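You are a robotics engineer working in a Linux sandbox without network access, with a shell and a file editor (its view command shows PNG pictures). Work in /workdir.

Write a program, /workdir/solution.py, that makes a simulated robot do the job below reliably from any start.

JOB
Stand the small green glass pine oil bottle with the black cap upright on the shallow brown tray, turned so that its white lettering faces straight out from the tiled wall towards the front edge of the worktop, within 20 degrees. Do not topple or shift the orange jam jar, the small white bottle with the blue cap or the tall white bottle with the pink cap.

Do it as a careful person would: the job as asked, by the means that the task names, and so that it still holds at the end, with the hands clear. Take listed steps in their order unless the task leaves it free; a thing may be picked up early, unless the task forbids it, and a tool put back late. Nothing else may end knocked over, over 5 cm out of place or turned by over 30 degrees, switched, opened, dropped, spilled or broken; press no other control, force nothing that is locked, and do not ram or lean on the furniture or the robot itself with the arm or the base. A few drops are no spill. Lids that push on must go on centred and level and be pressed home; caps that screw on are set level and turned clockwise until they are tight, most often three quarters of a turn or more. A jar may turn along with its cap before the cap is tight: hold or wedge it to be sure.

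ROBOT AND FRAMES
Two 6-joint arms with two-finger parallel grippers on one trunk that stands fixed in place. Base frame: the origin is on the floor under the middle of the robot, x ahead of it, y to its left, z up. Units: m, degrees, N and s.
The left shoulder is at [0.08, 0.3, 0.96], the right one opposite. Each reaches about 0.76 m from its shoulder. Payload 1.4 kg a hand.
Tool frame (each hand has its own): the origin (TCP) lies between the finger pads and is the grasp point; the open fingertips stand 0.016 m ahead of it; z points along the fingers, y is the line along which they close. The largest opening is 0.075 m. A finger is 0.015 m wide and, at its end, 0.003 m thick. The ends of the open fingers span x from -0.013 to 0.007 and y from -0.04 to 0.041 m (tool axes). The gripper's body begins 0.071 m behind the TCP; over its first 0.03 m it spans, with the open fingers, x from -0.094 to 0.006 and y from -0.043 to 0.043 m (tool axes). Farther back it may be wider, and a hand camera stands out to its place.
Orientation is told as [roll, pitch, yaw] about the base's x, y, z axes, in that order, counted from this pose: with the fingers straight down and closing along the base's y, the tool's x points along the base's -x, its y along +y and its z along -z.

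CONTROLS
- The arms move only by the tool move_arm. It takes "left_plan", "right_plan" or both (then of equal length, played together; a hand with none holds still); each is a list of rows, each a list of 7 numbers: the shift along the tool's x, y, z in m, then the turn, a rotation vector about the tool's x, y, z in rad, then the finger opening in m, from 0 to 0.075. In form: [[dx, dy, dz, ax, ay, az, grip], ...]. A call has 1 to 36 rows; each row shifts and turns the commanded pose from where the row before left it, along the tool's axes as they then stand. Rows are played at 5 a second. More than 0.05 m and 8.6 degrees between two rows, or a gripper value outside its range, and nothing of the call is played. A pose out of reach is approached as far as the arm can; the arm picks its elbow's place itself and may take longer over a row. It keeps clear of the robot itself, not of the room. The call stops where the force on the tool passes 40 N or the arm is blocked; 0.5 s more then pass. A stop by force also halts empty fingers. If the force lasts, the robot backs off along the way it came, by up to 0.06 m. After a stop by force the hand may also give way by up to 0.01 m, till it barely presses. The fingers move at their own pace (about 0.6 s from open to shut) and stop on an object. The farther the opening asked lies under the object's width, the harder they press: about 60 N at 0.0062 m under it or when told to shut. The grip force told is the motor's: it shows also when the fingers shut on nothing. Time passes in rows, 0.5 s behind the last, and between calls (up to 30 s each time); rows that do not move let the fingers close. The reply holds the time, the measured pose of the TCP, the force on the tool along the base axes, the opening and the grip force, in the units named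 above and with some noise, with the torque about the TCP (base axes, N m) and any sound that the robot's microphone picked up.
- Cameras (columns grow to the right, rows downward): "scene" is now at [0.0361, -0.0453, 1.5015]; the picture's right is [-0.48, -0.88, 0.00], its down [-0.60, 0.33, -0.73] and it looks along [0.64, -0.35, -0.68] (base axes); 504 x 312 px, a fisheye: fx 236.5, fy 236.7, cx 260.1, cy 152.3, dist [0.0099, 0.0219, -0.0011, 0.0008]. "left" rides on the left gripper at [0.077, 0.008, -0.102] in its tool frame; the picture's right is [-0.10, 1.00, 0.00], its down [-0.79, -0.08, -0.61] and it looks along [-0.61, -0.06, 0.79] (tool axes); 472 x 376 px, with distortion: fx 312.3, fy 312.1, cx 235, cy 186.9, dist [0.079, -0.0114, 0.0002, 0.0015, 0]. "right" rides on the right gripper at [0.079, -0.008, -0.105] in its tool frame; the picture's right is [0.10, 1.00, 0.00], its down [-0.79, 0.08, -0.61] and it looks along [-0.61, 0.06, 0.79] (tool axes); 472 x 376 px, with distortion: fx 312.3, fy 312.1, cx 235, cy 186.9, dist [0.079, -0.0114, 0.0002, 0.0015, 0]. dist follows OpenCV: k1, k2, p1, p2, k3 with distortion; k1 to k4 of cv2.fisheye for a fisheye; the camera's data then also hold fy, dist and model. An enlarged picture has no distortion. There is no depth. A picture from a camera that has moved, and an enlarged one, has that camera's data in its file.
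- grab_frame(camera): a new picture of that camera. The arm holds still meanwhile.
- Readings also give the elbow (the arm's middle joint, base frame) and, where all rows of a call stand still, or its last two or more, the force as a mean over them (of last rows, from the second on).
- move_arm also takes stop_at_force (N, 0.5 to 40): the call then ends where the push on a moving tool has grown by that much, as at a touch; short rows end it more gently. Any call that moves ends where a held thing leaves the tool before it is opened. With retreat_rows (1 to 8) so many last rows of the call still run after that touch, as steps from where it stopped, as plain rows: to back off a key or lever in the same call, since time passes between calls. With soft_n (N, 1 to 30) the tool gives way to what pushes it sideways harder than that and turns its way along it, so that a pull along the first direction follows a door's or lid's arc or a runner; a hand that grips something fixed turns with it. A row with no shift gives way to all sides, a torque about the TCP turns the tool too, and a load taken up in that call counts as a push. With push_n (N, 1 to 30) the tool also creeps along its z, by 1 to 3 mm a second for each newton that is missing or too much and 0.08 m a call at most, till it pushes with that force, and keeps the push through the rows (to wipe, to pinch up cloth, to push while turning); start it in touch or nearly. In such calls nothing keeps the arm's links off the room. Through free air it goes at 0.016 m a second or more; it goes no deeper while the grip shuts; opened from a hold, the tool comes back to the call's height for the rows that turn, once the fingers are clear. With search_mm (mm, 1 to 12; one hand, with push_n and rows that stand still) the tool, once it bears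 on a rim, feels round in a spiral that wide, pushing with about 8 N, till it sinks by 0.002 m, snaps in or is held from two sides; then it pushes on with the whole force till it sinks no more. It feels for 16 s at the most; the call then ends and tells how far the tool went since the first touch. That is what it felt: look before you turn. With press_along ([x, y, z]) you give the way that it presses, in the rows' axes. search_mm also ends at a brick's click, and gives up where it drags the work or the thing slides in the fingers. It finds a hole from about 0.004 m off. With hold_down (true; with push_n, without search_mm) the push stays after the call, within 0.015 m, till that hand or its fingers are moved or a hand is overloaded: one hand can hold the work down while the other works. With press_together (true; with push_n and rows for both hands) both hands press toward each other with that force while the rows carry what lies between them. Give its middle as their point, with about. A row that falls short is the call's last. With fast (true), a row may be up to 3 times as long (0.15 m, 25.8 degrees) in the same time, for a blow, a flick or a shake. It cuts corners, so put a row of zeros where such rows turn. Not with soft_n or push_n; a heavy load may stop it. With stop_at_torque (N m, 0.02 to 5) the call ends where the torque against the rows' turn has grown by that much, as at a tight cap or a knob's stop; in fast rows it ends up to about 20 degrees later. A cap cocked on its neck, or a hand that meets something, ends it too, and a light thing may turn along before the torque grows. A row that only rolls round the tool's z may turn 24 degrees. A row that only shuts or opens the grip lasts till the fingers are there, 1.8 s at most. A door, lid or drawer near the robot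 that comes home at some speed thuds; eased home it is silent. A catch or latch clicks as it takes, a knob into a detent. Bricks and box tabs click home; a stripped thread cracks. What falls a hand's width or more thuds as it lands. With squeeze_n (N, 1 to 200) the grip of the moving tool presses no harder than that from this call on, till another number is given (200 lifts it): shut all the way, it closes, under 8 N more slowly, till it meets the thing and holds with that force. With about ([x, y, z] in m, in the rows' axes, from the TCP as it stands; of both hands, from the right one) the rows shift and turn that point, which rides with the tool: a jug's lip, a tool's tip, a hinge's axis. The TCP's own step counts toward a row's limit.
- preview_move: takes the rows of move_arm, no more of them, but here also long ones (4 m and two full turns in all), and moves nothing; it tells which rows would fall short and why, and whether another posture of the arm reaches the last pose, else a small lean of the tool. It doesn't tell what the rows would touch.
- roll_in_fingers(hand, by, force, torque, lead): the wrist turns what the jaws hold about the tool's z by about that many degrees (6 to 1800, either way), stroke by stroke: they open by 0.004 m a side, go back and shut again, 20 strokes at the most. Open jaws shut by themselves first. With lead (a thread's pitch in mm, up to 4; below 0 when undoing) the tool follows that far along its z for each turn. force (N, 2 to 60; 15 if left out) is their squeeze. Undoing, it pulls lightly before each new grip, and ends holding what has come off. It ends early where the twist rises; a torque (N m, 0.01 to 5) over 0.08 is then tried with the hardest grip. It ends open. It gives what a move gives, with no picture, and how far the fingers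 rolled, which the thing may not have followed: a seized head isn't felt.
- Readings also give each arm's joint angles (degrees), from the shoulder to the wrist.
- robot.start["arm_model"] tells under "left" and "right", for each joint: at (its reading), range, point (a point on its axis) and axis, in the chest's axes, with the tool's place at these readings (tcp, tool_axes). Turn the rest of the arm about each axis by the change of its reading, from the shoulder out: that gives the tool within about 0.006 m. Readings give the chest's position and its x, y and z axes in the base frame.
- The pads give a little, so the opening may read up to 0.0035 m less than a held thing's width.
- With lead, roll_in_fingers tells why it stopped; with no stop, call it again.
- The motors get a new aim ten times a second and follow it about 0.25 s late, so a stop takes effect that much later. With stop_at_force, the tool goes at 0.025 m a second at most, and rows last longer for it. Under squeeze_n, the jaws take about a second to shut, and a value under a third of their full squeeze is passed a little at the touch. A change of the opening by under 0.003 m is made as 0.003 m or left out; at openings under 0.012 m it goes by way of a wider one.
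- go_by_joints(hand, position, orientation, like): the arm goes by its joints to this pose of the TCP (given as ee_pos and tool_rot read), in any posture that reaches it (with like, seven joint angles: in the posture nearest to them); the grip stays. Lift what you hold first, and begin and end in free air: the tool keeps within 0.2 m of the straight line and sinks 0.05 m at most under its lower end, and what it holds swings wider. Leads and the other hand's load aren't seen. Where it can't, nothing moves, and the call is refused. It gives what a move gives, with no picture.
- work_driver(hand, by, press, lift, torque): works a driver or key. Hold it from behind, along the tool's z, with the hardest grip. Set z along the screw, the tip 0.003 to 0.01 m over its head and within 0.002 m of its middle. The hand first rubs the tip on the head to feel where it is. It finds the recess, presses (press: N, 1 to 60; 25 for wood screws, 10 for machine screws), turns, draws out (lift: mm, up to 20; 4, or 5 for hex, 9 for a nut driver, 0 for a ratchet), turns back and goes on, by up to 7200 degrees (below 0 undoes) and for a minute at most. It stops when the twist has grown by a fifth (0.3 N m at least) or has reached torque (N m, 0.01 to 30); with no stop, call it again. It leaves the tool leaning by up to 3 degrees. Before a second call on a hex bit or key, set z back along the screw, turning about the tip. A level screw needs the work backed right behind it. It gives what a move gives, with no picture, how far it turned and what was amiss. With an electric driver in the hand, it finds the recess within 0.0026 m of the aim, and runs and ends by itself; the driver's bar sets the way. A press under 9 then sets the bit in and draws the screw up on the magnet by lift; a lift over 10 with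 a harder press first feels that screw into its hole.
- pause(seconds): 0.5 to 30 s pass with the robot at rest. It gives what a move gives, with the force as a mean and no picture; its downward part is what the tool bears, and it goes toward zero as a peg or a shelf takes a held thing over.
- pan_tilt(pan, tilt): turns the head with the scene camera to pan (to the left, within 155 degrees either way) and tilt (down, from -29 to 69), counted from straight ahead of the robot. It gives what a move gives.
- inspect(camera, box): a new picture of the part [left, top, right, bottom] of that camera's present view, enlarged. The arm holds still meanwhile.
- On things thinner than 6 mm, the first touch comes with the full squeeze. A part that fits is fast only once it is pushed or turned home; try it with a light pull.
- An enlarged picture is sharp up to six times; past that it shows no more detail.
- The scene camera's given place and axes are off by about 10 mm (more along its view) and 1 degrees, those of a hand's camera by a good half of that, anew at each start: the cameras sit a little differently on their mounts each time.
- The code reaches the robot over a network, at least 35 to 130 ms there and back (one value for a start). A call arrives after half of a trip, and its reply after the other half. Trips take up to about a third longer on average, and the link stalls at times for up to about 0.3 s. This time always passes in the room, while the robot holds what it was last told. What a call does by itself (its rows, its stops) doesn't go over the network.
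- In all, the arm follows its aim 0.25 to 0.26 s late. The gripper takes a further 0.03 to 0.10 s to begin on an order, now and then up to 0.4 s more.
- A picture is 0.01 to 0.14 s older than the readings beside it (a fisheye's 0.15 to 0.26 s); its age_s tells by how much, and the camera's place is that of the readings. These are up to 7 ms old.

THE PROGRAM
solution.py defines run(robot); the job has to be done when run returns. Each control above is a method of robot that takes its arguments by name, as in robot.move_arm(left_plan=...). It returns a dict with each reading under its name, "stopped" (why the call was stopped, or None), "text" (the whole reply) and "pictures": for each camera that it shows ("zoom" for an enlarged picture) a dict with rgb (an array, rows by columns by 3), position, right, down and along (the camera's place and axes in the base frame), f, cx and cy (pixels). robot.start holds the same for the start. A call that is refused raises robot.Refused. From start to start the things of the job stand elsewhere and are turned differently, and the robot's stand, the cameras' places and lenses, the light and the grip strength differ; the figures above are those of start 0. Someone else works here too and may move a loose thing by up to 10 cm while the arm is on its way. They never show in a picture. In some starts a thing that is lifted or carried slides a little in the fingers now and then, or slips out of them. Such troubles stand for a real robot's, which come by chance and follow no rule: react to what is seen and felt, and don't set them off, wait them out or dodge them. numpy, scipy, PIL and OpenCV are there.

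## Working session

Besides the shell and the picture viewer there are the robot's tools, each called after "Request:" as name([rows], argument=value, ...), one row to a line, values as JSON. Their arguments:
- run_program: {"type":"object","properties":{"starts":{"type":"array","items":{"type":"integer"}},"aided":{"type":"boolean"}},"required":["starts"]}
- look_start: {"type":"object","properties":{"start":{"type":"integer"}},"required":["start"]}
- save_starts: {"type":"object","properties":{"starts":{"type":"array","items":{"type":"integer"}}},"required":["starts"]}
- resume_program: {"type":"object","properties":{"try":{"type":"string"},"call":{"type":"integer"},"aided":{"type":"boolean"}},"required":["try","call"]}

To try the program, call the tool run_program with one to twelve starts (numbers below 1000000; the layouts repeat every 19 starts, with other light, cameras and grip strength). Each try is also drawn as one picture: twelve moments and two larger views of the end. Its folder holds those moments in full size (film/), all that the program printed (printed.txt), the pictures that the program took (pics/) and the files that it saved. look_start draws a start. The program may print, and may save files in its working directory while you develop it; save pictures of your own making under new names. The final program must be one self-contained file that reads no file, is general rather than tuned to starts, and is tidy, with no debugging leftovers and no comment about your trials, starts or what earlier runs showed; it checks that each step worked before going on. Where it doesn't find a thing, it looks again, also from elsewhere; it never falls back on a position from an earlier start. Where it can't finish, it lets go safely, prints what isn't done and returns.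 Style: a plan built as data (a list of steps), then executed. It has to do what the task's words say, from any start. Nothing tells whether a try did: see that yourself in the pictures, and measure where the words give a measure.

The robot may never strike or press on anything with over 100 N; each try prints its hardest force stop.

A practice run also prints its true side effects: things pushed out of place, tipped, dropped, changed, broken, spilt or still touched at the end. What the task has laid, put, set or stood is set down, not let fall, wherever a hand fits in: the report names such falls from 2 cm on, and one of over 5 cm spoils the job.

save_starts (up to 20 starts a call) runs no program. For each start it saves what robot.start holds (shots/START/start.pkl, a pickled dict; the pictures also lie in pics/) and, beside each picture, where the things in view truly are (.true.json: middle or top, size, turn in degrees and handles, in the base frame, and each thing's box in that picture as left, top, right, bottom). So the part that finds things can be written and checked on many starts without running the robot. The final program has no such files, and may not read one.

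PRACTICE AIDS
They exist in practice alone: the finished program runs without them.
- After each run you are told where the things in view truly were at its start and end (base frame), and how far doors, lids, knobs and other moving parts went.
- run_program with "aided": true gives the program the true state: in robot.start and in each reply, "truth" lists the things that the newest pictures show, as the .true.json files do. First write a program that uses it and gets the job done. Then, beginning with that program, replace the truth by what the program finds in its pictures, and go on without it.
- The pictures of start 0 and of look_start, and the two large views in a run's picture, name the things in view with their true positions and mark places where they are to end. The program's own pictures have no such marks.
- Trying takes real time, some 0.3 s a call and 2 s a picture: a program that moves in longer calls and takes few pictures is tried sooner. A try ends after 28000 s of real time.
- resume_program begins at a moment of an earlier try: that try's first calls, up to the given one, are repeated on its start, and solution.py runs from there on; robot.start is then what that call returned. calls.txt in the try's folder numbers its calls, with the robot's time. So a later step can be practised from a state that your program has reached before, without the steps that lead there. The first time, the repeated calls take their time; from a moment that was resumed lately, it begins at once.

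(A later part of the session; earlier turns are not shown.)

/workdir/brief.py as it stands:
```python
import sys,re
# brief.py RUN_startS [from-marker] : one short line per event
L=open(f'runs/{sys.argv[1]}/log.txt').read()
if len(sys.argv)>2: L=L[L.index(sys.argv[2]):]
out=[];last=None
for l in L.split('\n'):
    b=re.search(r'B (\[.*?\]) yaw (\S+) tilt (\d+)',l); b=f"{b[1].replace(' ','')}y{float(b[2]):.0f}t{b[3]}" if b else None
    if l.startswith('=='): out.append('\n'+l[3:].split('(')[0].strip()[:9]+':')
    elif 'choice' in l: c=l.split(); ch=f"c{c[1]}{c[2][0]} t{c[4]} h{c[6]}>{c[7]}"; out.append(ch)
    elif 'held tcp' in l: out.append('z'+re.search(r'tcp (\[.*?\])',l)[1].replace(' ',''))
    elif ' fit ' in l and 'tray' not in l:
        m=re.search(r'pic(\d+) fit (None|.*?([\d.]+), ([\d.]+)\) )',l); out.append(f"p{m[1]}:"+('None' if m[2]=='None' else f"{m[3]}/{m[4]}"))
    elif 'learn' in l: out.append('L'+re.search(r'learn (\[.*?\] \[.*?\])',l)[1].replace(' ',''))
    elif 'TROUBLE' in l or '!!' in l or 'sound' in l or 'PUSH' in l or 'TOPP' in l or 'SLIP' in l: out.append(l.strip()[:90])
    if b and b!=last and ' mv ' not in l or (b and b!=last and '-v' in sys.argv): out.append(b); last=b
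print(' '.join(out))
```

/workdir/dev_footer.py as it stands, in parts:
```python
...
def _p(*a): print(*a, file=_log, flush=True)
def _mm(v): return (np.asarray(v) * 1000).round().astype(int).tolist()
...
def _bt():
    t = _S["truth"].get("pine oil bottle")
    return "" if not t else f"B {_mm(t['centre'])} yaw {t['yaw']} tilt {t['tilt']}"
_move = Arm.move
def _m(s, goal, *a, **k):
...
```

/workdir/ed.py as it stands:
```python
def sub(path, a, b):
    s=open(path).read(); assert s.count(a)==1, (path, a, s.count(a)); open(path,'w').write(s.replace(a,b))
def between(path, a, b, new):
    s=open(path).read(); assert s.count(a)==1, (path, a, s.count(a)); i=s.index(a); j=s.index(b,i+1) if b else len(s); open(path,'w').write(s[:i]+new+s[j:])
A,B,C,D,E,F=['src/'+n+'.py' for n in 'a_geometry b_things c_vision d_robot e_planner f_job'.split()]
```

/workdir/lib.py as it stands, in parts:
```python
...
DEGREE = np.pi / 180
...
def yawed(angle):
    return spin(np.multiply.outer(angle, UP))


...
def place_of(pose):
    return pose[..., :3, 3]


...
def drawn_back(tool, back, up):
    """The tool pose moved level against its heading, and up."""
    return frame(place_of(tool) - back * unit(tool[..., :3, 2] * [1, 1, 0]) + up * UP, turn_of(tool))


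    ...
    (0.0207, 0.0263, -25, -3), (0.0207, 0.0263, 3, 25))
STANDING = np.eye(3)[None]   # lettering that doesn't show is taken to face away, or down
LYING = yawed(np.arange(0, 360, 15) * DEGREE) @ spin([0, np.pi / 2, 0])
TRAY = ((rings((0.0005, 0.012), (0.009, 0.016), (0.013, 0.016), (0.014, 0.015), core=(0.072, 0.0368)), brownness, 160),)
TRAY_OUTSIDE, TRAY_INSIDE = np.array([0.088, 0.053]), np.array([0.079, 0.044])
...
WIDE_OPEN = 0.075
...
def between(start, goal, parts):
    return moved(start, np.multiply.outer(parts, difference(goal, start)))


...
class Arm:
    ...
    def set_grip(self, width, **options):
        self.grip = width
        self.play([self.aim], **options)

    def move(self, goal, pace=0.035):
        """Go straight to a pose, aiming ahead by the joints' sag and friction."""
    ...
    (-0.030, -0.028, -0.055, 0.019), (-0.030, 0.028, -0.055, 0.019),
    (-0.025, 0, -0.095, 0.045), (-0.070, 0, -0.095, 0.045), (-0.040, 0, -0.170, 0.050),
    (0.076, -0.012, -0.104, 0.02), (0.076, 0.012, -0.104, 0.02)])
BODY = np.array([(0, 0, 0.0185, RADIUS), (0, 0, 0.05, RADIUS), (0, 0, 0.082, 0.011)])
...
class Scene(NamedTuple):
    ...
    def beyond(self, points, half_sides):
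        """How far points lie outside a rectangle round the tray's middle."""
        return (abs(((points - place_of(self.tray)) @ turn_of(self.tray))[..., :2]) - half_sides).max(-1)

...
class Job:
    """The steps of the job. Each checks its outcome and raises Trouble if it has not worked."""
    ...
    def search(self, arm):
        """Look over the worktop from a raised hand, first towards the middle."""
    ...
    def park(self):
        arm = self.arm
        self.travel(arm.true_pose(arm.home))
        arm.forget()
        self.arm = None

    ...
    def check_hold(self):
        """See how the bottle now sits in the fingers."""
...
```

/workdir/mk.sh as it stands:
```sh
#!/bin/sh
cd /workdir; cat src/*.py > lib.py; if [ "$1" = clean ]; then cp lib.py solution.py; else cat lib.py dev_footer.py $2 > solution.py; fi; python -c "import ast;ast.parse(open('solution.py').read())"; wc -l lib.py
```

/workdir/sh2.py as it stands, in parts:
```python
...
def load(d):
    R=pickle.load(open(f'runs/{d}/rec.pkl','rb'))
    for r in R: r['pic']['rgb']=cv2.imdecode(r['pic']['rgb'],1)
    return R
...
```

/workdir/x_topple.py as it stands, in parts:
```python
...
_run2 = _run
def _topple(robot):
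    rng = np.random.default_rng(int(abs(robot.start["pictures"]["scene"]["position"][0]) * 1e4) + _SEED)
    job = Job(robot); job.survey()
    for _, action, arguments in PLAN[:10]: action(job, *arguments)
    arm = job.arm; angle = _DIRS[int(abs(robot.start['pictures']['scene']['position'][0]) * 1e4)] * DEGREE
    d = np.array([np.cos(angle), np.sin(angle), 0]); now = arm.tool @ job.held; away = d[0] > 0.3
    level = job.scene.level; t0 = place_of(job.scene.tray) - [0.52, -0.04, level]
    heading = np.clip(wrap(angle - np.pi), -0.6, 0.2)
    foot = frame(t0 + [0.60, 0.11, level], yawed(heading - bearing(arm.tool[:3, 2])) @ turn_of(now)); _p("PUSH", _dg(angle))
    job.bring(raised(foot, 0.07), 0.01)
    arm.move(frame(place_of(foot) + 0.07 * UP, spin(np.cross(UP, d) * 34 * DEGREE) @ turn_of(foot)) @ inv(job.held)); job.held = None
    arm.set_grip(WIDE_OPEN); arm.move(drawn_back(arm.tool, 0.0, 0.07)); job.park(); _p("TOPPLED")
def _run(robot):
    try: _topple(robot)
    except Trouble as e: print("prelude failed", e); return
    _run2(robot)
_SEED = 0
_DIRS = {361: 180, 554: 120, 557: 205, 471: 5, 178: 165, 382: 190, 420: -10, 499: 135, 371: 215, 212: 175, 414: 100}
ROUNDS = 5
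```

View /workdir/my/z.png

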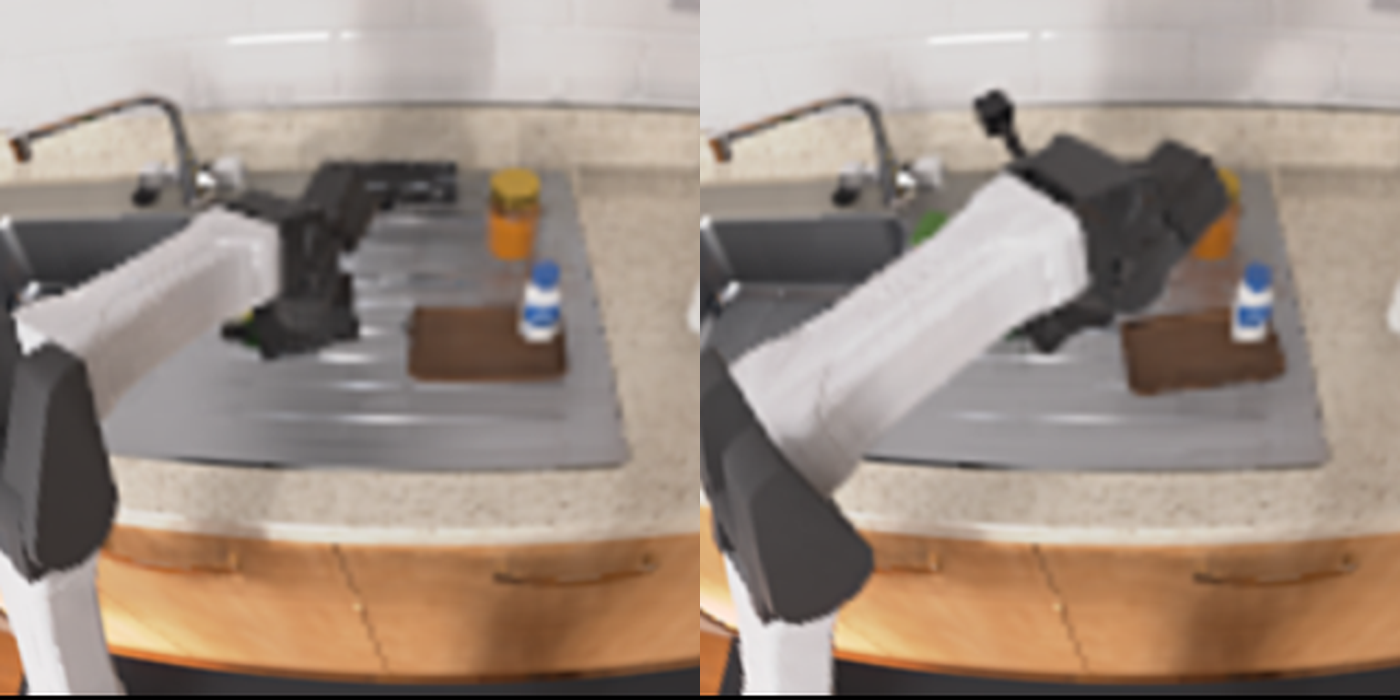

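```bash
cd /workdir && cat > t24.py <<'E'
import re,sys,glob,numpy as np
for pre in sys.argv[1:]:
  for d in sorted(glob.glob(f'runs/{pre}_start*')):
    step=None; out={}
    for l in open(d+'/log.txt'):
        if l.startswith('=='): step=l[3:9]
        m=re.search(r'mv (\[.*?\]) err (\[.*?\]) (\[.*?\]) sag (\[.*?\])',l)
        if m and step in('bring ','lift (','carry ','lower '):
            out.setdefault(step,[]).append((eval(m[2])[2], max(abs(x) for x in eval(m[4]))))
        m=re.search(r'foot (-?\d+)',l)
        if m and step=='carry ': out.setdefault('foot',[]).append(int(m[1]))
    print(d[5:], {k:(f"z{min(x[0] for x in v)}..{max(x[0] for x in v)} sat{sum(x[1]>=2.49 for x in v)}/{len(v)}" if k!='foot' else f"{min(v)}..{max(v)}") for k,v in out.items()})
E
python t24.py 018 023
```

```text
018_start100 {'bring ': 'z1..1 sat0/1', 'lift (': 'z-18..-1 sat0/2', 'carry ': 'z-3..2 sat0/3', 'foot': '27..35', 'lower ': 'z-2..8 sat0/2'}
018_start101 {'bring ': 'z1..1 sat0/1', 'lift (': 'z-18..4 sat0/2', 'carry ': 'z-2..2 sat0/3', 'foot': '32..35', 'lower ': 'z3..3 sat0/1'}
018_start102 {'bring ': 'z2..2 sat0/1', 'lift (': 'z-18..-1 sat0/2', 'carry ': 'z-1..1 sat0/3', 'foot': '29..34', 'lower ': 'z2..4 sat0/2'}
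018_start103 {'bring ': 'z1..1 sat0/2', 'lift (': 'z-14..1 sat0/4', 'carry ': 'z-1..3 sat0/4', 'foot': '30..34', 'lower ': 'z2..2 sat0/1'}
018_start104 {'bring ': 'z-1..-1 sat0/1', 'lift (': 'z-16..2 sat0/2', 'carry ': 'z-3..3 sat0/4', 'foot': '32..36', 'lower ': 'z3..3 sat0/1'}
018_start105 {'bring ': 'z-1..-1 sat0/1', 'lift (': 'z-16..-4 sat0/2', 'carry ': 'z1..3 sat0/3', 'foot': '30..32', 'lower ': 'z1..1 sat0/1'}
018_start106 {'bring ': 'z-6..11 sat0/9', 'lift (': 'z-16..1 sat0/3', 'carry ': 'z0..2 sat0/3', 'foot': '30..36', 'lower ': 'z1..1 sat0/1'}
018_start107 {'bring ': 'z-4..1 sat0/5', 'lift (': 'z-11..0 sat0/5', 'carry ': 'z-1..3 sat0/3', 'foot': '26..33', 'lower ': 'z1..1 sat0/1'}
018_start108 {'bring ': 'z0..0 sat0/1', 'lift (': 'z-16..2 sat0/2', 'carry ': 'z-2..2 sat0/3', 'foot': '29..33', 'lower ': 'z2..2 sat0/1'}
018_start109 {'bring ': 'z-1..-1 sat0/1', 'lift (': 'z-17..-3 sat0/2', 'carry ': 'z-2..3 sat0/3', 'foot': '28..35', 'lower ': 'z-1..5 sat0/2'}
023_start0 {'bring ': 'z-7..2 sat24/25', 'lift (': 'z-56..8 sat8/16', 'carry ': 'z-12..-6 sat44/44', 'foot': '8..23', 'lower ': 'z-13..-5 sat8/8'}
023_start2 {'bring ': 'z-7..2 sat20/21', 'lift (': 'z-51..5 sat9/17', 'carry ': 'z-13..-4 sat49/49', 'foot': '7..26', 'lower ': 'z-12..-4 sat12/12'}
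023_start6 {'bring ': 'z-4..1 sat15/16', 'lift (': 'z-52..8 sat4/12', 'carry ': 'z-8..0 sat31/31', 'foot': '14..31', 'lower ': 'z-7..-2 sat5/5'}
```

```bash
cd /workdir && python - <<'E'
from ed import *
sub(E,"""    (-0.025, 0, -0.095, 0.045), (-0.070, 0, -0.095, 0.045), (-0.040, 0, -0.170, 0.050),
""","""    (-0.085, -0.030, -0.080, 0.030), (-0.085, 0.030, -0.080, 0.030),
    (-0.025, 0, -0.095, 0.045), (-0.070, 0, -0.095, 0.045), (-0.040, 0, -0.170, 0.050),
""")
sub('x_topple.py','''    arm.set_grip(WIDE_OPEN); arm.move(drawn_back(arm.tool, 0.0, 0.07)); job.park(); _p("TOPPLED")
def _run(robot):
    try: _topple(robot)
    except Trouble as e: print("prelude failed", e); return
    _run2(robot)
''','''    arm.set_grip(WIDE_OPEN); arm.move(drawn_back(arm.tool, 0.0, 0.07)); job.park(); _p("TOPPLED")
    return job
def _run(robot):
    try: job = _topple(robot)
    except Trouble as e: print("prelude failed", e); return
    init = Job.__init__
    def again(s, r): init(s, r); s.arms = job.arms
    Job.__init__ = again
    _run2(robot)
''')
sub('dev_footer.py','''    return "" if not t else f"B {_mm(t['centre'])} yaw {t['yaw']} tilt {t['tilt']}"
''','''    y = _S["truth"].get("finds tray")
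    return "" if not t else f"B {_mm(t['centre'])} yaw {t['yaw']} tilt {t['tilt']}" + ("" if not y else f" T {_mm(y['centre'])[:2]}")
''')
E
./mk.sh dev x_topple.py; python -c "
import json,glob
for f in glob.glob('shots/0/pics/*scene*.true.json'): print([ (t['name'],list(t)) for t in json.load(open(f))][:3])" 2>&1 | cut -c1-600; ls shots/0 shots/0/pics
```

```text
1182 lib.py
Traceback (most recent call last):
  File "<string>", line 3, in <module>
    for f in glob.glob('shots/0/pics/*scene*.true.json'): print([ (t['name'],list(t)) for t in json.load(open(f))][:3])
                                                                   ~^^^^^^^^
TypeError: string indices must be integers, not 'str'
shots/0:
pics
start.pkl

shots/0/pics:
000_left.json
000_left.png
000_left.true.json
000_right.json
000_right.png
000_right.true.json
000_scene.json
000_scene.png
000_scene.true.json
```

Request:
run_program(starts=[0,6,8,12], aided=true)

```text
start 0: the program ran to its end; ended at 316 s after 208 calls; force stops 0; side effects: none; picture: runs/024_start0/film.png
truly, at the start (base frame, m): pine oil bottle middle [0.68, 0.15, 0.959], turned -40.0 degrees; finds tray middle [0.52, -0.04, 0.921], turned -90.0 degrees; ink remover bottle middle [0.54, -0.1, 0.968], turned -90.0 degrees; preserve jar middle [0.69, -0.08, 0.966], turned 12.0 degrees; silk wash bottle middle [0.551, -0.32, 1.005], turned 79.0 degrees; scouring sponge middle [0.628, 0.249, 0.987]; sponge middle [0.625, 0.24, 0.928]; dish cloth middle [0.641, 0.249, 0.953], its own corners [[0.64, 0.297, 0.946], [0.634, 0.291, 0.947], [0.569, 0.276, 0.941], [0.585, 0.281, 0.95]], 38% lying open; room light switch middle [0.245, -0.79, 1.174], turned to 10.0 degrees (shut -10.0, open 10.0);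 lid middle [0.68, 0.15, 0.997], turned -40.0 degrees; second filling valve middle [0.408, -0.672, 1.368], turned to -0.0 degrees (shut 0.0, open 90.0)
truly, at the end (base frame, m): pine oil bottle middle [0.529, -0.027, 0.963], turned -86.0 degrees; finds tray middle [0.52, -0.04, 0.921], turned -90.0 degrees; ink remover bottle middle [0.54, -0.1, 0.968], turned -90.0 degrees; preserve jar middle [0.69, -0.08, 0.966], turned 12.0 degrees; silk wash bottle middle [0.551, -0.32, 1.005], turned 79.0 degrees; scouring sponge middle [0.628, 0.249, 0.987]; sponge middle [0.625, 0.24, 0.928]; dish cloth middle [0.641, 0.249, 0.953], its own corners [[0.64, 0.297, 0.946], [0.634, 0.291, 0.947], [0.569, 0.276, 0.941], [0.585, 0.281, 0.95]], 38% lying open; lid middle [0.529, -0.027, 1.001], turned -86.0 degrees; second filling valve middle [0.408, -0.672, 1.368], turned to -0.0 degrees (shut 0.0, open 90.0)
truly, parts that move: room light switch turns from -10 (shut) to 10 (open) degrees: 10 at the start, 10 to 10 on the way, 10 at the end; second filling valve turns from 0 (shut) to 90 (open) degrees: -0 at the start, -0 to -0 on the way, -0 at the end; tap spout turns from -37 (shut) to 20 (open) degrees: -37 at the start, -37 to -37 on the way, -37 at the end; cold tap turns from 0 (shut) to 90 (open) degrees: 0 at the start, 0 to 0 on the way, 0 at the end; hot tap turns from 0 (shut) to 90 (open) degrees: -0 at the start, -0 to -0 on the way, -0 at the end
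Done: the bottle stands on the tray with its lettering facing out from the wall.

start 6: the program ran to its end; ended at 609 s after 400 calls; force stops 0; side effects: none; picture: runs/024_start6/film.png
truly, at the start (base frame, m): pine oil bottle middle [0.68, 0.15, 0.959], turned -40.0 degrees; finds tray middle [0.52, -0.04, 0.921], turned -90.0 degrees; ink remover bottle middle [0.54, -0.1, 0.968], turned -90.0 degrees; preserve jar middle [0.708, -0.127, 0.966], turned -159.0 degrees; silk wash bottle middle [0.581, -0.239, 1.005], turned 126.0 degrees; scouring sponge middle [0.628, 0.249, 0.987]; sponge middle [0.625, 0.24, 0.928]; dish cloth middle [0.641, 0.249, 0.953], its own corners [[0.64, 0.297, 0.946], [0.634, 0.291, 0.947], [0.569, 0.276, 0.941], [0.585, 0.281, 0.95]], 38% lying open; lid middle [0.68, 0.15, 0.997], turned -40.0 degrees
truly, at the end (base frame, m): pine oil bottle middle [0.525, -0.022, 0.963], turned 35.0 degrees; finds tray middle [0.52, -0.04, 0.921], turned -90.0 degrees; ink remover bottle middle [0.54, -0.1, 0.968], turned -90.0 degrees; preserve jar middle [0.708, -0.127, 0.966], turned -159.0 degrees; silk wash bottle middle [0.581, -0.239, 1.005], turned 126.0 degrees; scouring sponge middle [0.628, 0.249, 0.987]; sponge middle [0.625, 0.24, 0.928]; dish cloth middle [0.641, 0.249, 0.953], its own corners [[0.64, 0.297, 0.946], [0.634, 0.291, 0.947], [0.569, 0.276, 0.941], [0.585, 0.281, 0.95]], 38% lying open; room light switch middle [0.245, -0.79, 1.174], turned to 10.0 degrees (shut -10.0, open 10.0); lid middle [0.525, -0.022, 1.001], turned 35.0 degrees; second filling valve middle [0.408, -0.672, 1.368], turned to -0.0 degrees (shut 0.0, open 90.0)
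truly, parts that move: tap spout turns from -37 (shut) to 20 (open) degrees: -37 at the start, -37 to -37 on the way, -37 at the end; cold tap turns from 0 (shut) to 90 (open) degrees: 0 at the start, 0 to 0 on the way, 0 at the end; hot tap turns from 0 (shut) to 90 (open) degrees: -0 at the start, -0 to -0 on the way, -0 at the end; second filling valve turns from 0 (shut) to 90 (open) degrees: -0 at the start, -0 to -0 on the way, -0 at the end; room light switch turns from -10 (shut) to 10 (open) degrees: 10 at the start, 10 to 10 on the way, 10 at the end
Could not hover before the bottle: the bottle seems to have moved.
Not done: the bottle is not facing out from the wall.

start 8: the program ran to its end; ended at 440 s after 275 calls; force stops 0; side effects: none; picture: runs/024_start8/film.png
truly, at the start (base frame, m): pine oil bottle middle [0.68, 0.15, 0.959], turned -40.0 degrees; finds tray middle [0.52, -0.04, 0.921], turned -90.0 degrees; ink remover bottle middle [0.54, -0.1, 0.968], turned -90.0 degrees; preserve jar middle [0.669, 0.041, 0.966], turned -1.0 degrees; silk wash bottle middle [0.558, -0.221, 1.005], turned 172.0 degrees; scouring sponge middle [0.628, 0.249, 0.987]; sponge middle [0.625, 0.24, 0.928]; dish cloth middle [0.641, 0.249, 0.953], its own corners [[0.64, 0.297, 0.946], [0.634, 0.291, 0.947], [0.569, 0.276, 0.941], [0.585, 0.281, 0.95]], 38% lying open; lid middle [0.68, 0.15, 0.997], turned -40.0 degrees
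truly, at the end (base frame, m): pine oil bottle middle [0.523, -0.01, 0.963], turned -91.0 degrees; finds tray middle [0.52, -0.04, 0.921], turned -90.0 degrees; ink remover bottle middle [0.54, -0.1, 0.968], turned -90.0 degrees; preserve jar middle [0.669, 0.041, 0.966], turned -1.0 degrees; silk wash bottle middle [0.558, -0.221, 1.005], turned 172.0 degrees; scouring sponge middle [0.628, 0.249, 0.988]; sponge middle [0.625, 0.24, 0.928]; dish cloth middle [0.641, 0.249, 0.953], its own corners [[0.64, 0.297, 0.946], [0.634, 0.291, 0.947], [0.569, 0.276, 0.941], [0.585, 0.281, 0.95]], 38% lying open; lid middle [0.523, -0.01, 1.001], turned -91.0 degrees; second filling valve middle [0.408, -0.672, 1.368], turned to -0.0 degrees (shut 0.0, open 90.0)
truly, parts that move: tap spout turns from -37 (shut) to 20 (open) degrees: -37 at the start, -37 to -37 on the way, -37 at the end; cold tap turns from 0 (shut) to 90 (open) degrees: 0 at the start, 0 to 0 on the way, 0 at the end; hot tap turns from 0 (shut) to 90 (open) degrees: -0 at the start, -0 to -0 on the way, -0 at the end; second filling valve turns from 0 (shut) to 90 (open) degrees: -0 at the start, -0 to -0 on the way, -0 at the end; room light switch turns from -10 (shut) to 10 (open) degrees: 10 at the start, 10 to 10 on the way, 10 at the end
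Done: the bottle stands on the tray with its lettering facing out from the wall.

start 12: the program ran to its end; ended at 53 s after 28 calls; force stops 0; side effects: pine oil is still touched; picture: runs/024_start12/film.png
truly, at the start (base frame, m): pine oil bottle middle [0.68, 0.15, 0.959], turned -40.0 degrees; finds tray middle [0.52, -0.04, 0.921], turned -90.0 degrees; ink remover bottle middle [0.54, -0.1, 0.968], turned -90.0 degrees; preserve jar middle [0.689, 0.027, 0.966], turned 3.0 degrees; silk wash bottle middle [0.587, -0.263, 1.005], turned -121.0 degrees; scouring sponge middle [0.628, 0.249, 0.987]; sponge middle [0.625, 0.24, 0.928]; dish cloth middle [0.641, 0.249, 0.953], its own corners [[0.64, 0.297, 0.946], [0.634, 0.291, 0.947], [0.569, 0.276, 0.941], [0.585, 0.281, 0.95]], 38% lying open; room light switch middle [0.245, -0.79, 1.174], turned to 10.0 degrees (shut -10.0, open 10.0); lid middle [0.68, 0.15, 0.997], turned -40.0 degrees; second filling valve middle [0.408, -0.672, 1.368], turned to -0.0 degrees (shut 0.0, open 90.0)
truly, at the end (base frame, m): pine oil bottle middle [0.662, 0.151, 0.973], turned -39.0 degrees; finds tray middle [0.52, -0.04, 0.921], turned -90.0 degrees; ink remover bottle middle [0.54, -0.1, 0.968], turned -90.0 degrees; preserve jar middle [0.689, 0.027, 0.966], turned 3.0 degrees; silk wash bottle middle [0.587, -0.263, 1.005], turned -121.0 degrees; lid middle [0.661, 0.151, 1.012], turned -39.0 degrees; scouring sponge middle [0.628, 0.249, 0.987]; dish cloth middle [0.641, 0.249, 0.953], its own corners [[0.64, 0.297, 0.946], [0.634, 0.291, 0.947], [0.569, 0.276, 0.941], [0.585, 0.281, 0.95]], 38% lying open; sponge middle [0.625, 0.24, 0.928]; bin bag roll middle [0.795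, 0.085, 0.943], turned -93.0 degrees; cold tap middle [0.805, 0.32, 0.957], turned to 0.0 degrees (shut 0.0, open 90.0); tap spout middle [0.731, 0.436, 1.105], turned to -37.0 degrees (shut -37.0, open 20.0); hot tap middle [0.805, 0.44, 0.957], turned to -0.0 degrees (shut 0.0, open 90.0); room light switch middle [0.245, -0.79, 1.174], turned to 10.0 degrees (shut -10.0, open 10.0); sink plug middle [0.802, 0.469, 0.927], turned -90.0 degrees; second filling valve middle [0.408, -0.672, 1.368], turned to -0.0 degrees (shut 0.0, open 90.0)
truly, parts that move: room light switch turns from -10 (shut) to 10 (open) degrees: 10 at the start, 10 to 10 on the way, 10 at the end; second filling valve turns from 0 (shut) to 90 (open) degrees: -0 at the start, -0 to -0 on the way, -0 at the end; tap spout turns from -37 (shut) to 20 (open) degrees: -37 at the start, -37 to -37 on the way, -37 at the end; cold tap turns from 0 (shut) to 90 (open) degrees: 0 at the start, 0 to 0 on the way, 0 at the end; hot tap turns from 0 (shut) to 90 (open) degrees: -0 at the start, -0 to -0 on the way, -0 at the end
prelude failed the bottle has slid too far down in the fingers
```

```bash
cd /workdir && python t24.py 024; python brief.py 024_start6 TOPPLED | sed -E 's/p[0-9]+:[0-9./]+ //g' | cut -c1-420; grep -n "tray \[" runs/024_start6/log.txt | cut -c1-330
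```

```text
024_start0 {'bring ': 'z-2..3 sat0/5', 'lift (': 'z-57..9 sat0/12', 'carry ': 'z-2..3 sat0/40', 'foot': '18..37', 'lower ': 'z1..1 sat0/2'}
024_start12 {'bring ': 'z2..2 sat0/1', 'lift (': 'z-13..2 sat0/3'}
024_start6 {'bring ': 'z0..2 sat0/6', 'lift (': 'z-51..9 sat0/15', 'carry ': 'z-2..4 sat0/76', 'foot': '22..38', 'lower ': 'z-6..1 sat0/6'}
024_start8 {'bring ': 'z0..1 sat0/4', 'lift (': 'z-52..6 sat0/14', 'carry ': 'z-4..3 sat0/50', 'foot': '20..36', 'lower ': 'z0..3 sat0/3'}
TOPPLED 
survey: p14:None [548,164,932]y75t90 
choose a : c9.4l t45.0 h-13.8>-80.0 
check the: 
sight the: L[4,16,15][0.0,-1.7,2.2] 
choose th: c9.6l t45.0 h-13.8>-80.0 
hover bef: L[-14,4,5][0.7,2.7,1.0] 
close in: c9.4l t45.0 h-13.8>-80.0 L[-8,0,0][0.4,1.8,-0.5] 
line up: c9.4l t45.0 h-13.8>-80.0 L[-5,-1,-2][0.3,1.4,-1.1] 
bring the: c9.4l t45.0 h-13.8>-80.0 L[-1,0,-1][-0.2,-0.7,-0.2] 
grip: [547,162,932]y75t91 z[2,1,41] 
lift: [528,169,966]y75t90 z[1,0,38] 
see that : 
carry the: [520,169,965]y78t88 z[1,1,41] [512,172,971]y81t86 z[1,0,38] [506,169,969]y84t82 z[1,1,41] [500,174,970]y88t79 z[1,1,41] [494,173,970]y91t76 z[1,1,41] [488,173,968]y95t73 z[1,1,41] [485,174,971]y99t70 z[1,1,40] [482,174,973]y103t66 z[1,1,41] [477,176,973]y107t62 z[1,1,41] [476,175,974]y111t59 z[1,0,38] [476,175,972]y116t55 z[1,1,40] [474,177,976]y123t49 z[1,1,40] [474,180,978]y130t43 z[0,1,38] [475,178,977]
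see that : 
lower: [507,186,967]y174t1 z[0,1,37] 
set the b: 
let go: 
withdraw: 
survey: [510,184,959]y173t0 p51:None p51:None p52:None p52:None 
choose a : c39.6l t55.0 h54.8>-89.5 
check the: 
sight the: L[14,12,8][-0.5,0.0,1.1] 
choose th: c39.6l t55.0 h54.8>-89.5 
hover bef: L[-20,-10,11][-1.3,-1.3,0.0] 
close in: c40.6l t55.0 h54.8>-84.5 L[-4,-5,0][-3.0,1.7,0.0] 
line up: c40.8l t55.0 h54.8>-84.5 L[-2,-3,0][-2.7,2.0,0.0] 
bring the: c40.8l t55.0 h54.8>-84.5 L[-2,-2,4][-4.0,3.2,0.0] 
grip: [511,183,959]y174t0 z[-2,-2,38] 
lift: [496,168,986]y174t1 z[-3,-1,38] 
see that : 
carry the: [496,161,985]y168t1 z[-2,-2,38] [495,155,986]y162t1 z[-3,-2,38] [498,147,987]y156t1 z[-3,-2,38] [498,138,988]y151t1 z[-3,-2,38] [498,132,987]y145t1 z[-2,-2,38] [499,126,989]y139t1 z[-2,-2,38] [498,115,989]y133t1 z[-2,-2,38] [500,106,989]y127t1 z[-2,-2,38] [500,100,988]y121t1 z[-2,-2,38] [502,93,989]y116t1 z[-2,-2,38] [504,87,990]y110t1 z[-2,-2,38] [503,79,990]y104t1 z[-2,-2,38] [503,74,992]y98t1 z[-2,-2,38
see that : 
lower: [517,-7,978]y35t1 z[-1,-1,38] 
set the b: 
let go: 
withdraw: 
survey: [521,-9,963]y34t0 p94:None p94:None 
choose a : c49.4l t55.0 h-89.2>25.5 
check the: 
sight the: L[-4,27,22][-1.5,-0.5,0.3] 
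choose th: c50.7l t58.0 h20.8>-89.5 
hover bef: TROUBLE the bottle seems to have moved 
recover: 
survey: p102:None p102:None 
choose a : c49.5l t55.0 h20.2>-89.5 
check the: 
sight the: L[0,26,17][-0.0,-0.6,1.7] 
choose th: c50.2l t58.0 h20.2>-89.5 
hover bef: L[-20,-22,1][-0.4,-4.6,0.0] 
close in: c51.4l t58.0 h-84.8>20.5 L[4,0,9][0.9,-0.4,-0.0] 
line up: c51.1l t58.0 h-84.8>20.5 L[2,2,1][-1.9,-0.5,0.0] 
bring the: c51.1l t58.0 h-84.8>20.5 L[0,-3,0][1.6,0.2,-0.0] L[-1,-2,1][4.8,0.0,-0.0] 
grip: z[0,-4,42] 
lift: [523,12,997]y35t0 z[0,-1,44] 
see that : 
carry the: [520,10,996]y41t0 z[0,0,43] [520,12,996]y48t0 z[0,-1,44] [519,11,995]y55t0 z[0,-4,42] [521,10,992]y61t1 z[0,-4,42] [519,7,994]y68t0 z[0,-4,42] [520,8,994]y74t1 z[-1,-4,43] [518,7,993]y81t1 z[0,-3,43] [518,7,993]y87t1 z[0,-3,43] [520,6,994]y93t1 z[0,-3,43] [520,6,993]y100t1 z[0,-3,43] [520,5,992]y107t1 z[0,-3,43] [519,4,991]y113t1 z[0,-3,43] [521,3,993]y120t1 z[0,-3,43] [520,1,991]y126t1 z[0,-3,43] [522,3,9
see that : 
lower: [522,0,974]y140t1 z[0,-3,43] 
set the b: 
let go: 
withdraw: 
survey: [525,-2,963]y140t0 p138:None p138:None 
choose a : c48.5l t58.0 h25.9>-89.5 
check the: 
sight the: L[5,18,13][0.6,-1.8,2.4] 
choose th: c49.5l t58.0 h20.9>-89.5 
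hover bef: L[-18,-9,2][0.0,-1.5,0.0] 
close in: c50.5l t58.0 h20.9>-84.5 L[-5,-4,2][-0.9,2.6,0.0] 
line up: c50.5l t58.0 h20.9>-84.5 L[-2,-2,0][-1.2,3.7,0.0] 
bring the: c50.5l t58.0 h20.9>-84.5 L[-2,-2,1][-1.0,3.3,0.0] 
grip: [526,-4,963]y140t0 z[1,1,43] 
lift: [508,-7,996]y140t0 z[2,1,43] 
see that : 
carry the: [507,-8,997]y134t1 z[2,1,43] [506,-9,995]y127t0 z[2,1,43] [508,-11,994]y120t0 z[-3,0,44] [504,-10,996]y114t0 z[2,1,43] [507,-10,994]y107t0 z[2,1,43] [509,-12,995]y100t0 z[2,0,43] [510,-13,993]y94t1 z[2,0,43] [511,-14,996]y88t0 z[2,0,43] [513,-14,997]y81t1 z[2,0,44] [511,-15,995]y75t0 z[2,0,43] [515,-16,995]y68t1 z[2,0,43] [515,-17,995]y61t0 z[2,0,43] [518,-18,994]y55t0 z[2,1,43] [517,-20,994]y48t1 z[-1,0,4
see that : 
lower: [521,-18,980]y35t1 z[-1,0,45] 
set the b: 
let go: 
withdraw: 
survey: [525,-22,963]y35t0 p173:None p173:None
5:   tray [516, -27, 920] 91.0 facing 180.5 {'jam ': [713, -112], 'blue': [535, -87], 'pink': [581, -226], 'pile': [627, 270]} bottle [674, 167, 920] ['the bottle is not on the tray', 'the bottle is not facing out from the wall']
61:   tray [516, -27, 920] 91.0 facing 180.5 {'jam ': [711, -112], 'blue': [534, -86], 'pink': [592, -231], 'pile': [626, 269]} bottle [583, 167, 938] ['the bottle is not upright', 'the bottle is not on the tray', 'the bottle is not facing out from the wall']
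196:   tray [516, -27, 920] 90.9 facing 180.5 {'jam ': [711, -112], 'blue': [534, -86], 'pink': [592, -230], 'pile': [625, 269]} bottle [501, 197, 920] ['the bottle is not on the tray', 'the bottle is not facing out from the wall']
345:   tray [516, -27, 920] 91.0 facing 180.5 {'jam ': [712, -112], 'blue': [534, -86], 'pink': [592, -230], 'pile': [626, 269]} bottle [515, 4, 924] ['the bottle is not facing out from the wall']
378:   tray [516, -27, 920] 91.0 facing 180.5 {'jam ': [712, -112], 'blue': [534, -86], 'pink': [592, -230], 'pile': [626, 270]} bottle [515, 4, 924] ['the bottle is not facing out from the wall']
507:   tray [516, -27, 920] 90.9 facing 180.5 {'jam ': [712, -112], 'blue': [534, -86], 'pink': [592, -230], 'pile': [626, 270]} bottle [520, 11, 924] ['the bottle is not facing out from the wall']
635:   tray [516, -27, 920] 90.9 facing 180.5 {'jam ': [712, -112], 'blue': [534, -86], 'pink': [591, -230], 'pile': [626, 269]} bottle [519, -9, 924] ['the bottle is not facing out from the wall']
```

```bash
cd /workdir && python - <<'E'
from ed import *
sub(B,"""STANDING = np.eye(3)[None]   # lettering that doesn't show is taken to face away, or down
""","""STANDING = yawed([-70 * DEGREE])   # hidden lettering is taken to face this way, so the bottle is turned on till it shows
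""")
E
./mk.sh dev x_topple.py; python -c "
from lib import *
print(STANDING.shape, STANDING.round(2))"
```

```text
1182 lib.py
(1, 3, 3) [[[ 0.34  0.94  0.  ]
  [-0.94  0.34  0.  ]
  [ 0.    0.    1.  ]]]
```

Request:
run_program(starts=[6,13,15,16], aided=true)

```text
start 6: the program ran to its end; ended at 444 s after 285 calls; force stops 0; side effects: none; picture: runs/025_start6/film.png
truly, at the start (base frame, m): pine oil bottle middle [0.68, 0.15, 0.959], turned -40.0 degrees; finds tray middle [0.52, -0.04, 0.921], turned -90.0 degrees; ink remover bottle middle [0.54, -0.1, 0.968], turned -90.0 degrees; preserve jar middle [0.708, -0.127, 0.966], turned -159.0 degrees; silk wash bottle middle [0.581, -0.239, 1.005], turned 126.0 degrees; scouring sponge middle [0.628, 0.249, 0.987]; sponge middle [0.625, 0.24, 0.928]; dish cloth middle [0.641, 0.249, 0.953], its own corners [[0.64, 0.297, 0.946], [0.634, 0.291, 0.947], [0.569, 0.276, 0.941], [0.585, 0.281, 0.95]], 38% lying open; lid middle [0.68, 0.15, 0.997], turned -40.0 degrees
truly, at the end (base frame, m): pine oil bottle middle [0.526, -0.005, 0.963], turned -101.0 degrees; finds tray middle [0.52, -0.04, 0.921], turned -90.0 degrees; ink remover bottle middle [0.54, -0.1, 0.968], turned -90.0 degrees; preserve jar middle [0.708, -0.127, 0.966], turned -159.0 degrees; silk wash bottle middle [0.581, -0.239, 1.005], turned 126.0 degrees; scouring sponge middle [0.628, 0.249, 0.987]; sponge middle [0.625, 0.24, 0.928]; dish cloth middle [0.641, 0.249, 0.953], its own corners [[0.64, 0.297, 0.946], [0.634, 0.291, 0.947], [0.569, 0.276, 0.941], [0.585, 0.281, 0.95]], 38% lying open; room light switch middle [0.245, -0.79, 1.174], turned to 10.0 degrees (shut -10.0, open 10.0); lid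 middle [0.526, -0.005, 1.001], turned -101.0 degrees; second filling valve middle [0.408, -0.672, 1.368], turned to -0.0 degrees (shut 0.0, open 90.0)
truly, parts that move: tap spout turns from -37 (shut) to 20 (open) degrees: -37 at the start, -37 to -37 on the way, -37 at the end; cold tap turns from 0 (shut) to 90 (open) degrees: 0 at the start, 0 to 0 on the way, 0 at the end; hot tap turns from 0 (shut) to 90 (open) degrees: -0 at the start, -0 to -0 on the way, -0 at the end; room light switch turns from -10 (shut) to 10 (open) degrees: 10 at the start, 10 to 10 on the way, 10 at the end; second filling valve turns from 0 (shut) to 90 (open) degrees: -0 at the start, -0 to -0 on the way, -0 at the end
Done: the bottle stands on the tray with its lettering facing out from the wall.

start 13: the program ran to its end; ended at 53 s after 26 calls; force stops 0; side effects: pine oil/cap is still touched; picture: runs/025_start13/film.png
truly, at the start (base frame, m): pine oil bottle middle [0.68, 0.15, 0.959], turned -40.0 degrees; finds tray middle [0.52, -0.04, 0.921], turned -90.0 degrees; ink remover bottle middle [0.54, -0.1, 0.968], turned -90.0 degrees; preserve jar middle [0.731, -0.124, 0.966], turned -177.0 degrees; silk wash bottle middle [0.587, -0.324, 1.005], turned -38.0 degrees; scouring sponge middle [0.628, 0.249, 0.987]; sponge middle [0.625, 0.24, 0.928]; dish cloth middle [0.641, 0.249, 0.953], its own corners [[0.64, 0.297, 0.946], [0.634, 0.291, 0.947], [0.569, 0.276, 0.941], [0.585, 0.281, 0.95]], 38% lying open; room light switch middle [0.245, -0.79, 1.174], turned to 10.0 degrees (shut -10.0, open 10.0); lid middle [0.68, 0.15, 0.997], turned -40.0 degrees; second filling valve middle [0.408, -0.672, 1.368], turned to -0.0 degrees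 (shut 0.0, open 90.0)
truly, at the end (base frame, m): pine oil bottle middle [0.667, 0.149, 0.959], turned -36.0 degrees; finds tray middle [0.52, -0.04, 0.921], turned -90.0 degrees; ink remover bottle middle [0.54, -0.1, 0.968], turned -90.0 degrees; preserve jar middle [0.731, -0.124, 0.966], turned -177.0 degrees; silk wash bottle middle [0.587, -0.324, 1.005], turned -38.0 degrees; lid middle [0.667, 0.149, 0.997], turned -36.0 degrees; scouring sponge middle [0.628, 0.249, 0.987]; dish cloth middle [0.641, 0.249, 0.953], its own corners [[0.64, 0.297, 0.946], [0.634, 0.291, 0.947], [0.569, 0.276, 0.941], [0.585, 0.281, 0.95]], 38% lying open; sponge middle [0.625, 0.24, 0.928]; bin bag roll middle [0.795, 0.085, 0.943], turned -93.0 degrees; cold tap middle [0.805, 0.32, 0.957], turned to 0.0 degrees (shut 0.0, open 90.0); tap spout middle [0.731, 0.436, 1.105], turned to -37.0 degrees (shut -37.0, open 20.0); hot tap middle [0.805, 0.44, 0.957], turned to -0.0 degrees (shut 0.0, open 90.0); sink plug middle [0.802, 0.469, 0.927], turned -90.0 degrees; room light switch middle [0.245, -0.79, 1.174], turned to 10.0 degrees (shut -10.0, open 10.0); second filling valve middle [0.408, -0.672, 1.368], turned to -0.0 degrees (shut 0.0, open 90.0)
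truly, parts that move: room light switch turns from -10 (shut) to 10 (open) degrees: 10 at the start, 10 to 10 on the way, 10 at the end; second filling valve turns from 0 (shut) to 90 (open) degrees: -0 at the start, -0 to -0 on the way, -0 at the end; tap spout turns from -37 (shut) to 20 (open) degrees: -37 at the start, -37 to -37 on the way, -37 at the end; cold tap turns from 0 (shut) to 90 (open) degrees: 0 at the start, 0 to 0 on the way, 0 at the end; hot tap turns from 0 (shut) to 90 (open) degrees: -0 at the start, -0 to -0 on the way, -0 at the end
prelude failed the left arm was stopped: stopped in row 6 (left hand): the held thing left the tool; the commanded pose is now the measured one

start 15: the program ran to its end; ended at 330 s after 204 calls; force stops 0; side effects: none; picture: runs/025_start15/film.png
truly, at the start (base frame, m): pine oil bottle middle [0.68, 0.15, 0.959], turned -40.0 degrees; finds tray middle [0.52, -0.04, 0.921], turned -90.0 degrees; ink remover bottle middle [0.54, -0.1, 0.968], turned -90.0 degrees; preserve jar middle [0.631, -0.056, 0.966], turned 110.0 degrees; silk wash bottle middle [0.584, -0.243, 1.005], turned -151.0 degrees; scouring sponge middle [0.628, 0.249, 0.987]; sponge middle [0.625, 0.24, 0.928]; dish cloth middle [0.641, 0.249, 0.953], its own corners [[0.64, 0.297, 0.946], [0.634, 0.291, 0.947], [0.569, 0.276, 0.941], [0.585, 0.281, 0.95]], 38% lying open; room light switch middle [0.245, -0.79, 1.174], turned to 10.0 degrees (shut -10.0, open 10.0); lid middle [0.68, 0.15, 0.997], turned -40.0 degrees; second filling valve middle [0.408, -0.672, 1.368], turned to -0.0 degrees (shut 0.0, open 90.0)
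truly, at the end (base frame, m): pine oil bottle middle [0.53, -0.03, 0.963], turned -87.0 degrees; finds tray middle [0.52, -0.04, 0.921], turned -90.0 degrees; ink remover bottle middle [0.54, -0.1, 0.968], turned -90.0 degrees; preserve jar middle [0.631, -0.056, 0.966], turned 110.0 degrees; silk wash bottle middle [0.584, -0.243, 1.005], turned -151.0 degrees; scouring sponge middle [0.628, 0.249, 0.987]; sponge middle [0.625, 0.24, 0.928]; dish cloth middle [0.641, 0.249, 0.953], its own corners [[0.64, 0.297, 0.946], [0.634, 0.291, 0.947], [0.569, 0.276, 0.941], [0.585, 0.281, 0.95]], 38% lying open; lid middle [0.53, -0.03, 1.001], turned -87.0 degrees; second filling valve middle [0.408, -0.672, 1.368], turned to -0.0 degrees (shut 0.0, open 90.0)
truly, parts that move: room light switch turns from -10 (shut) to 10 (open) degrees: 10 at the start, 10 to 10 on the way, 10 at the end; second filling valve turns from 0 (shut) to 90 (open) degrees: -0 at the start, -0 to -0 on the way, -0 at the end; tap spout turns from -37 (shut) to 20 (open) degrees: -37 at the start, -37 to -37 on the way, -37 at the end; cold tap turns from 0 (shut) to 90 (open) degrees: 0 at the start, 0 to 0 on the way, 0 at the end; hot tap turns from 0 (shut) to 90 (open) degrees: -0 at the start, -0 to -0 on the way, -0 at the end
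Done: the bottle stands on the tray with its lettering facing out from the wall.

start 16: the program ran to its end; ended at 413 s after 245 calls; force stops 0; side effects: none; picture: runs/025_start16/film.png
truly, at the start (base frame, m): pine oil bottle middle [0.68, 0.15, 0.959], turned -40.0 degrees; finds tray middle [0.52, -0.04, 0.921], turned -90.0 degrees; ink remover bottle middle [0.54, -0.1, 0.968], turned -90.0 degrees; preserve jar middle [0.694, -0.058, 0.966], turned -81.0 degrees; silk wash bottle middle [0.58, -0.246, 1.005], turned 111.0 degrees; room light switch middle [0.245, -0.79, 1.174], turned to 10.0 degrees (shut -10.0, open 10.0); second filling valve middle [0.408, -0.672, 1.368], turned to -0.0 degrees (shut 0.0, open 90.0); scouring sponge middle [0.628, 0.249, 0.987]
truly, at the end (base frame, m): pine oil bottle middle [0.528, -0.034, 0.963], turned -89.0 degrees; finds tray middle [0.52, -0.04, 0.921], turned -90.0 degrees; ink remover bottle middle [0.54, -0.1, 0.968], turned -90.0 degrees; preserve jar middle [0.694, -0.058, 0.966], turned -81.0 degrees; silk wash bottle middle [0.58, -0.246, 1.005], turned 111.0 degrees; room light switch middle [0.245, -0.79, 1.174], turned to 10.0 degrees (shut -10.0, open 10.0); second filling valve middle [0.408, -0.672, 1.368], turned to -0.0 degrees (shut 0.0, open 90.0); scouring sponge middle [0.628, 0.249, 0.987]; sponge middle [0.625, 0.24, 0.928]
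truly, parts that move: room light switch turns from -10 (shut) to 10 (open) degrees: 10 at the start, 10 to 10 on the way, 10 at the end; second filling valve turns from 0 (shut) to 90 (open) degrees: -0 at the start, -0 to -0 on the way, -0 at the end; tap spout turns from -37 (shut) to 20 (open) degrees: -37 at the start, -37 to -37 on the way, -37 at the end; cold tap turns from 0 (shut) to 90 (open) degrees: 0 at the start, 0 to 0 on the way, 0 at the end; hot tap turns from 0 (shut) to 90 (open) degrees: -0 at the start, -0 to -0 on the way, -0 at the end
Could not lift: the left arm was stopped: stopped in row 8 (left hand): the held thing left the tool; the commanded pose is now the measured one.
Done: the bottle stands on the tray with its lettering facing out from the wall.
```

```bash
cd /workdir && cat > x_slip.py <<'E'
# dev: let the bottle slip once in the carry, at a chosen distance outside the tray's rim
_bring = Job.bring
_X = dict(done=False)
_AT = {361: 0.012, 554: 0.0, 557: -0.012, 471: 0.06, 178: -0.02, 382: 0.02, 420: -0.004, 499: 0.005, 371: -0.03, 212: 0.1, 414: -0.008}
def _b(job, bottle, within):
    at = _AT.get(int(abs(job.robot.start['pictures']['scene']['position'][0]) * 1e4), 0.0)
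    if not _X["done"] and _S["step"].startswith("carry") and job.scene.beyond(place_of(bottle), TRAY_OUTSIDE - 0.004) < at:
        _X["done"] = True; arm = job.arm
        now, new = place_of(arm.tool @ job.held), place_of(bottle)
        a, b = (job.scene.beyond(p, TRAY_OUTSIDE - 0.004) for p in (now, new))
        arm.move(between(arm.tool, bottle @ inv(job.held), np.clip((a - at) / (a - b), 0.05, 1)), 0.015)
        _p("   SLIP at", _mm(job.scene.beyond(place_of(arm.tool @ job.held), TRAY_OUTSIDE - 0.004)))
        job.robot.move_arm(**{arm.hand + "_plan": [[0] * 6 + [0.041], [0] * 6 + [0.0], [0] * 6 + [0.0]]})
        arm.move(between(arm.tool, bottle @ inv(job.held), 0.8), 0.015)
        return job.check_hold()
    _bring(job, bottle, within)
Job.bring = _b
ROUNDS = 5
E
./mk.sh dev x_slip.py
```

```text
1182 lib.py
```

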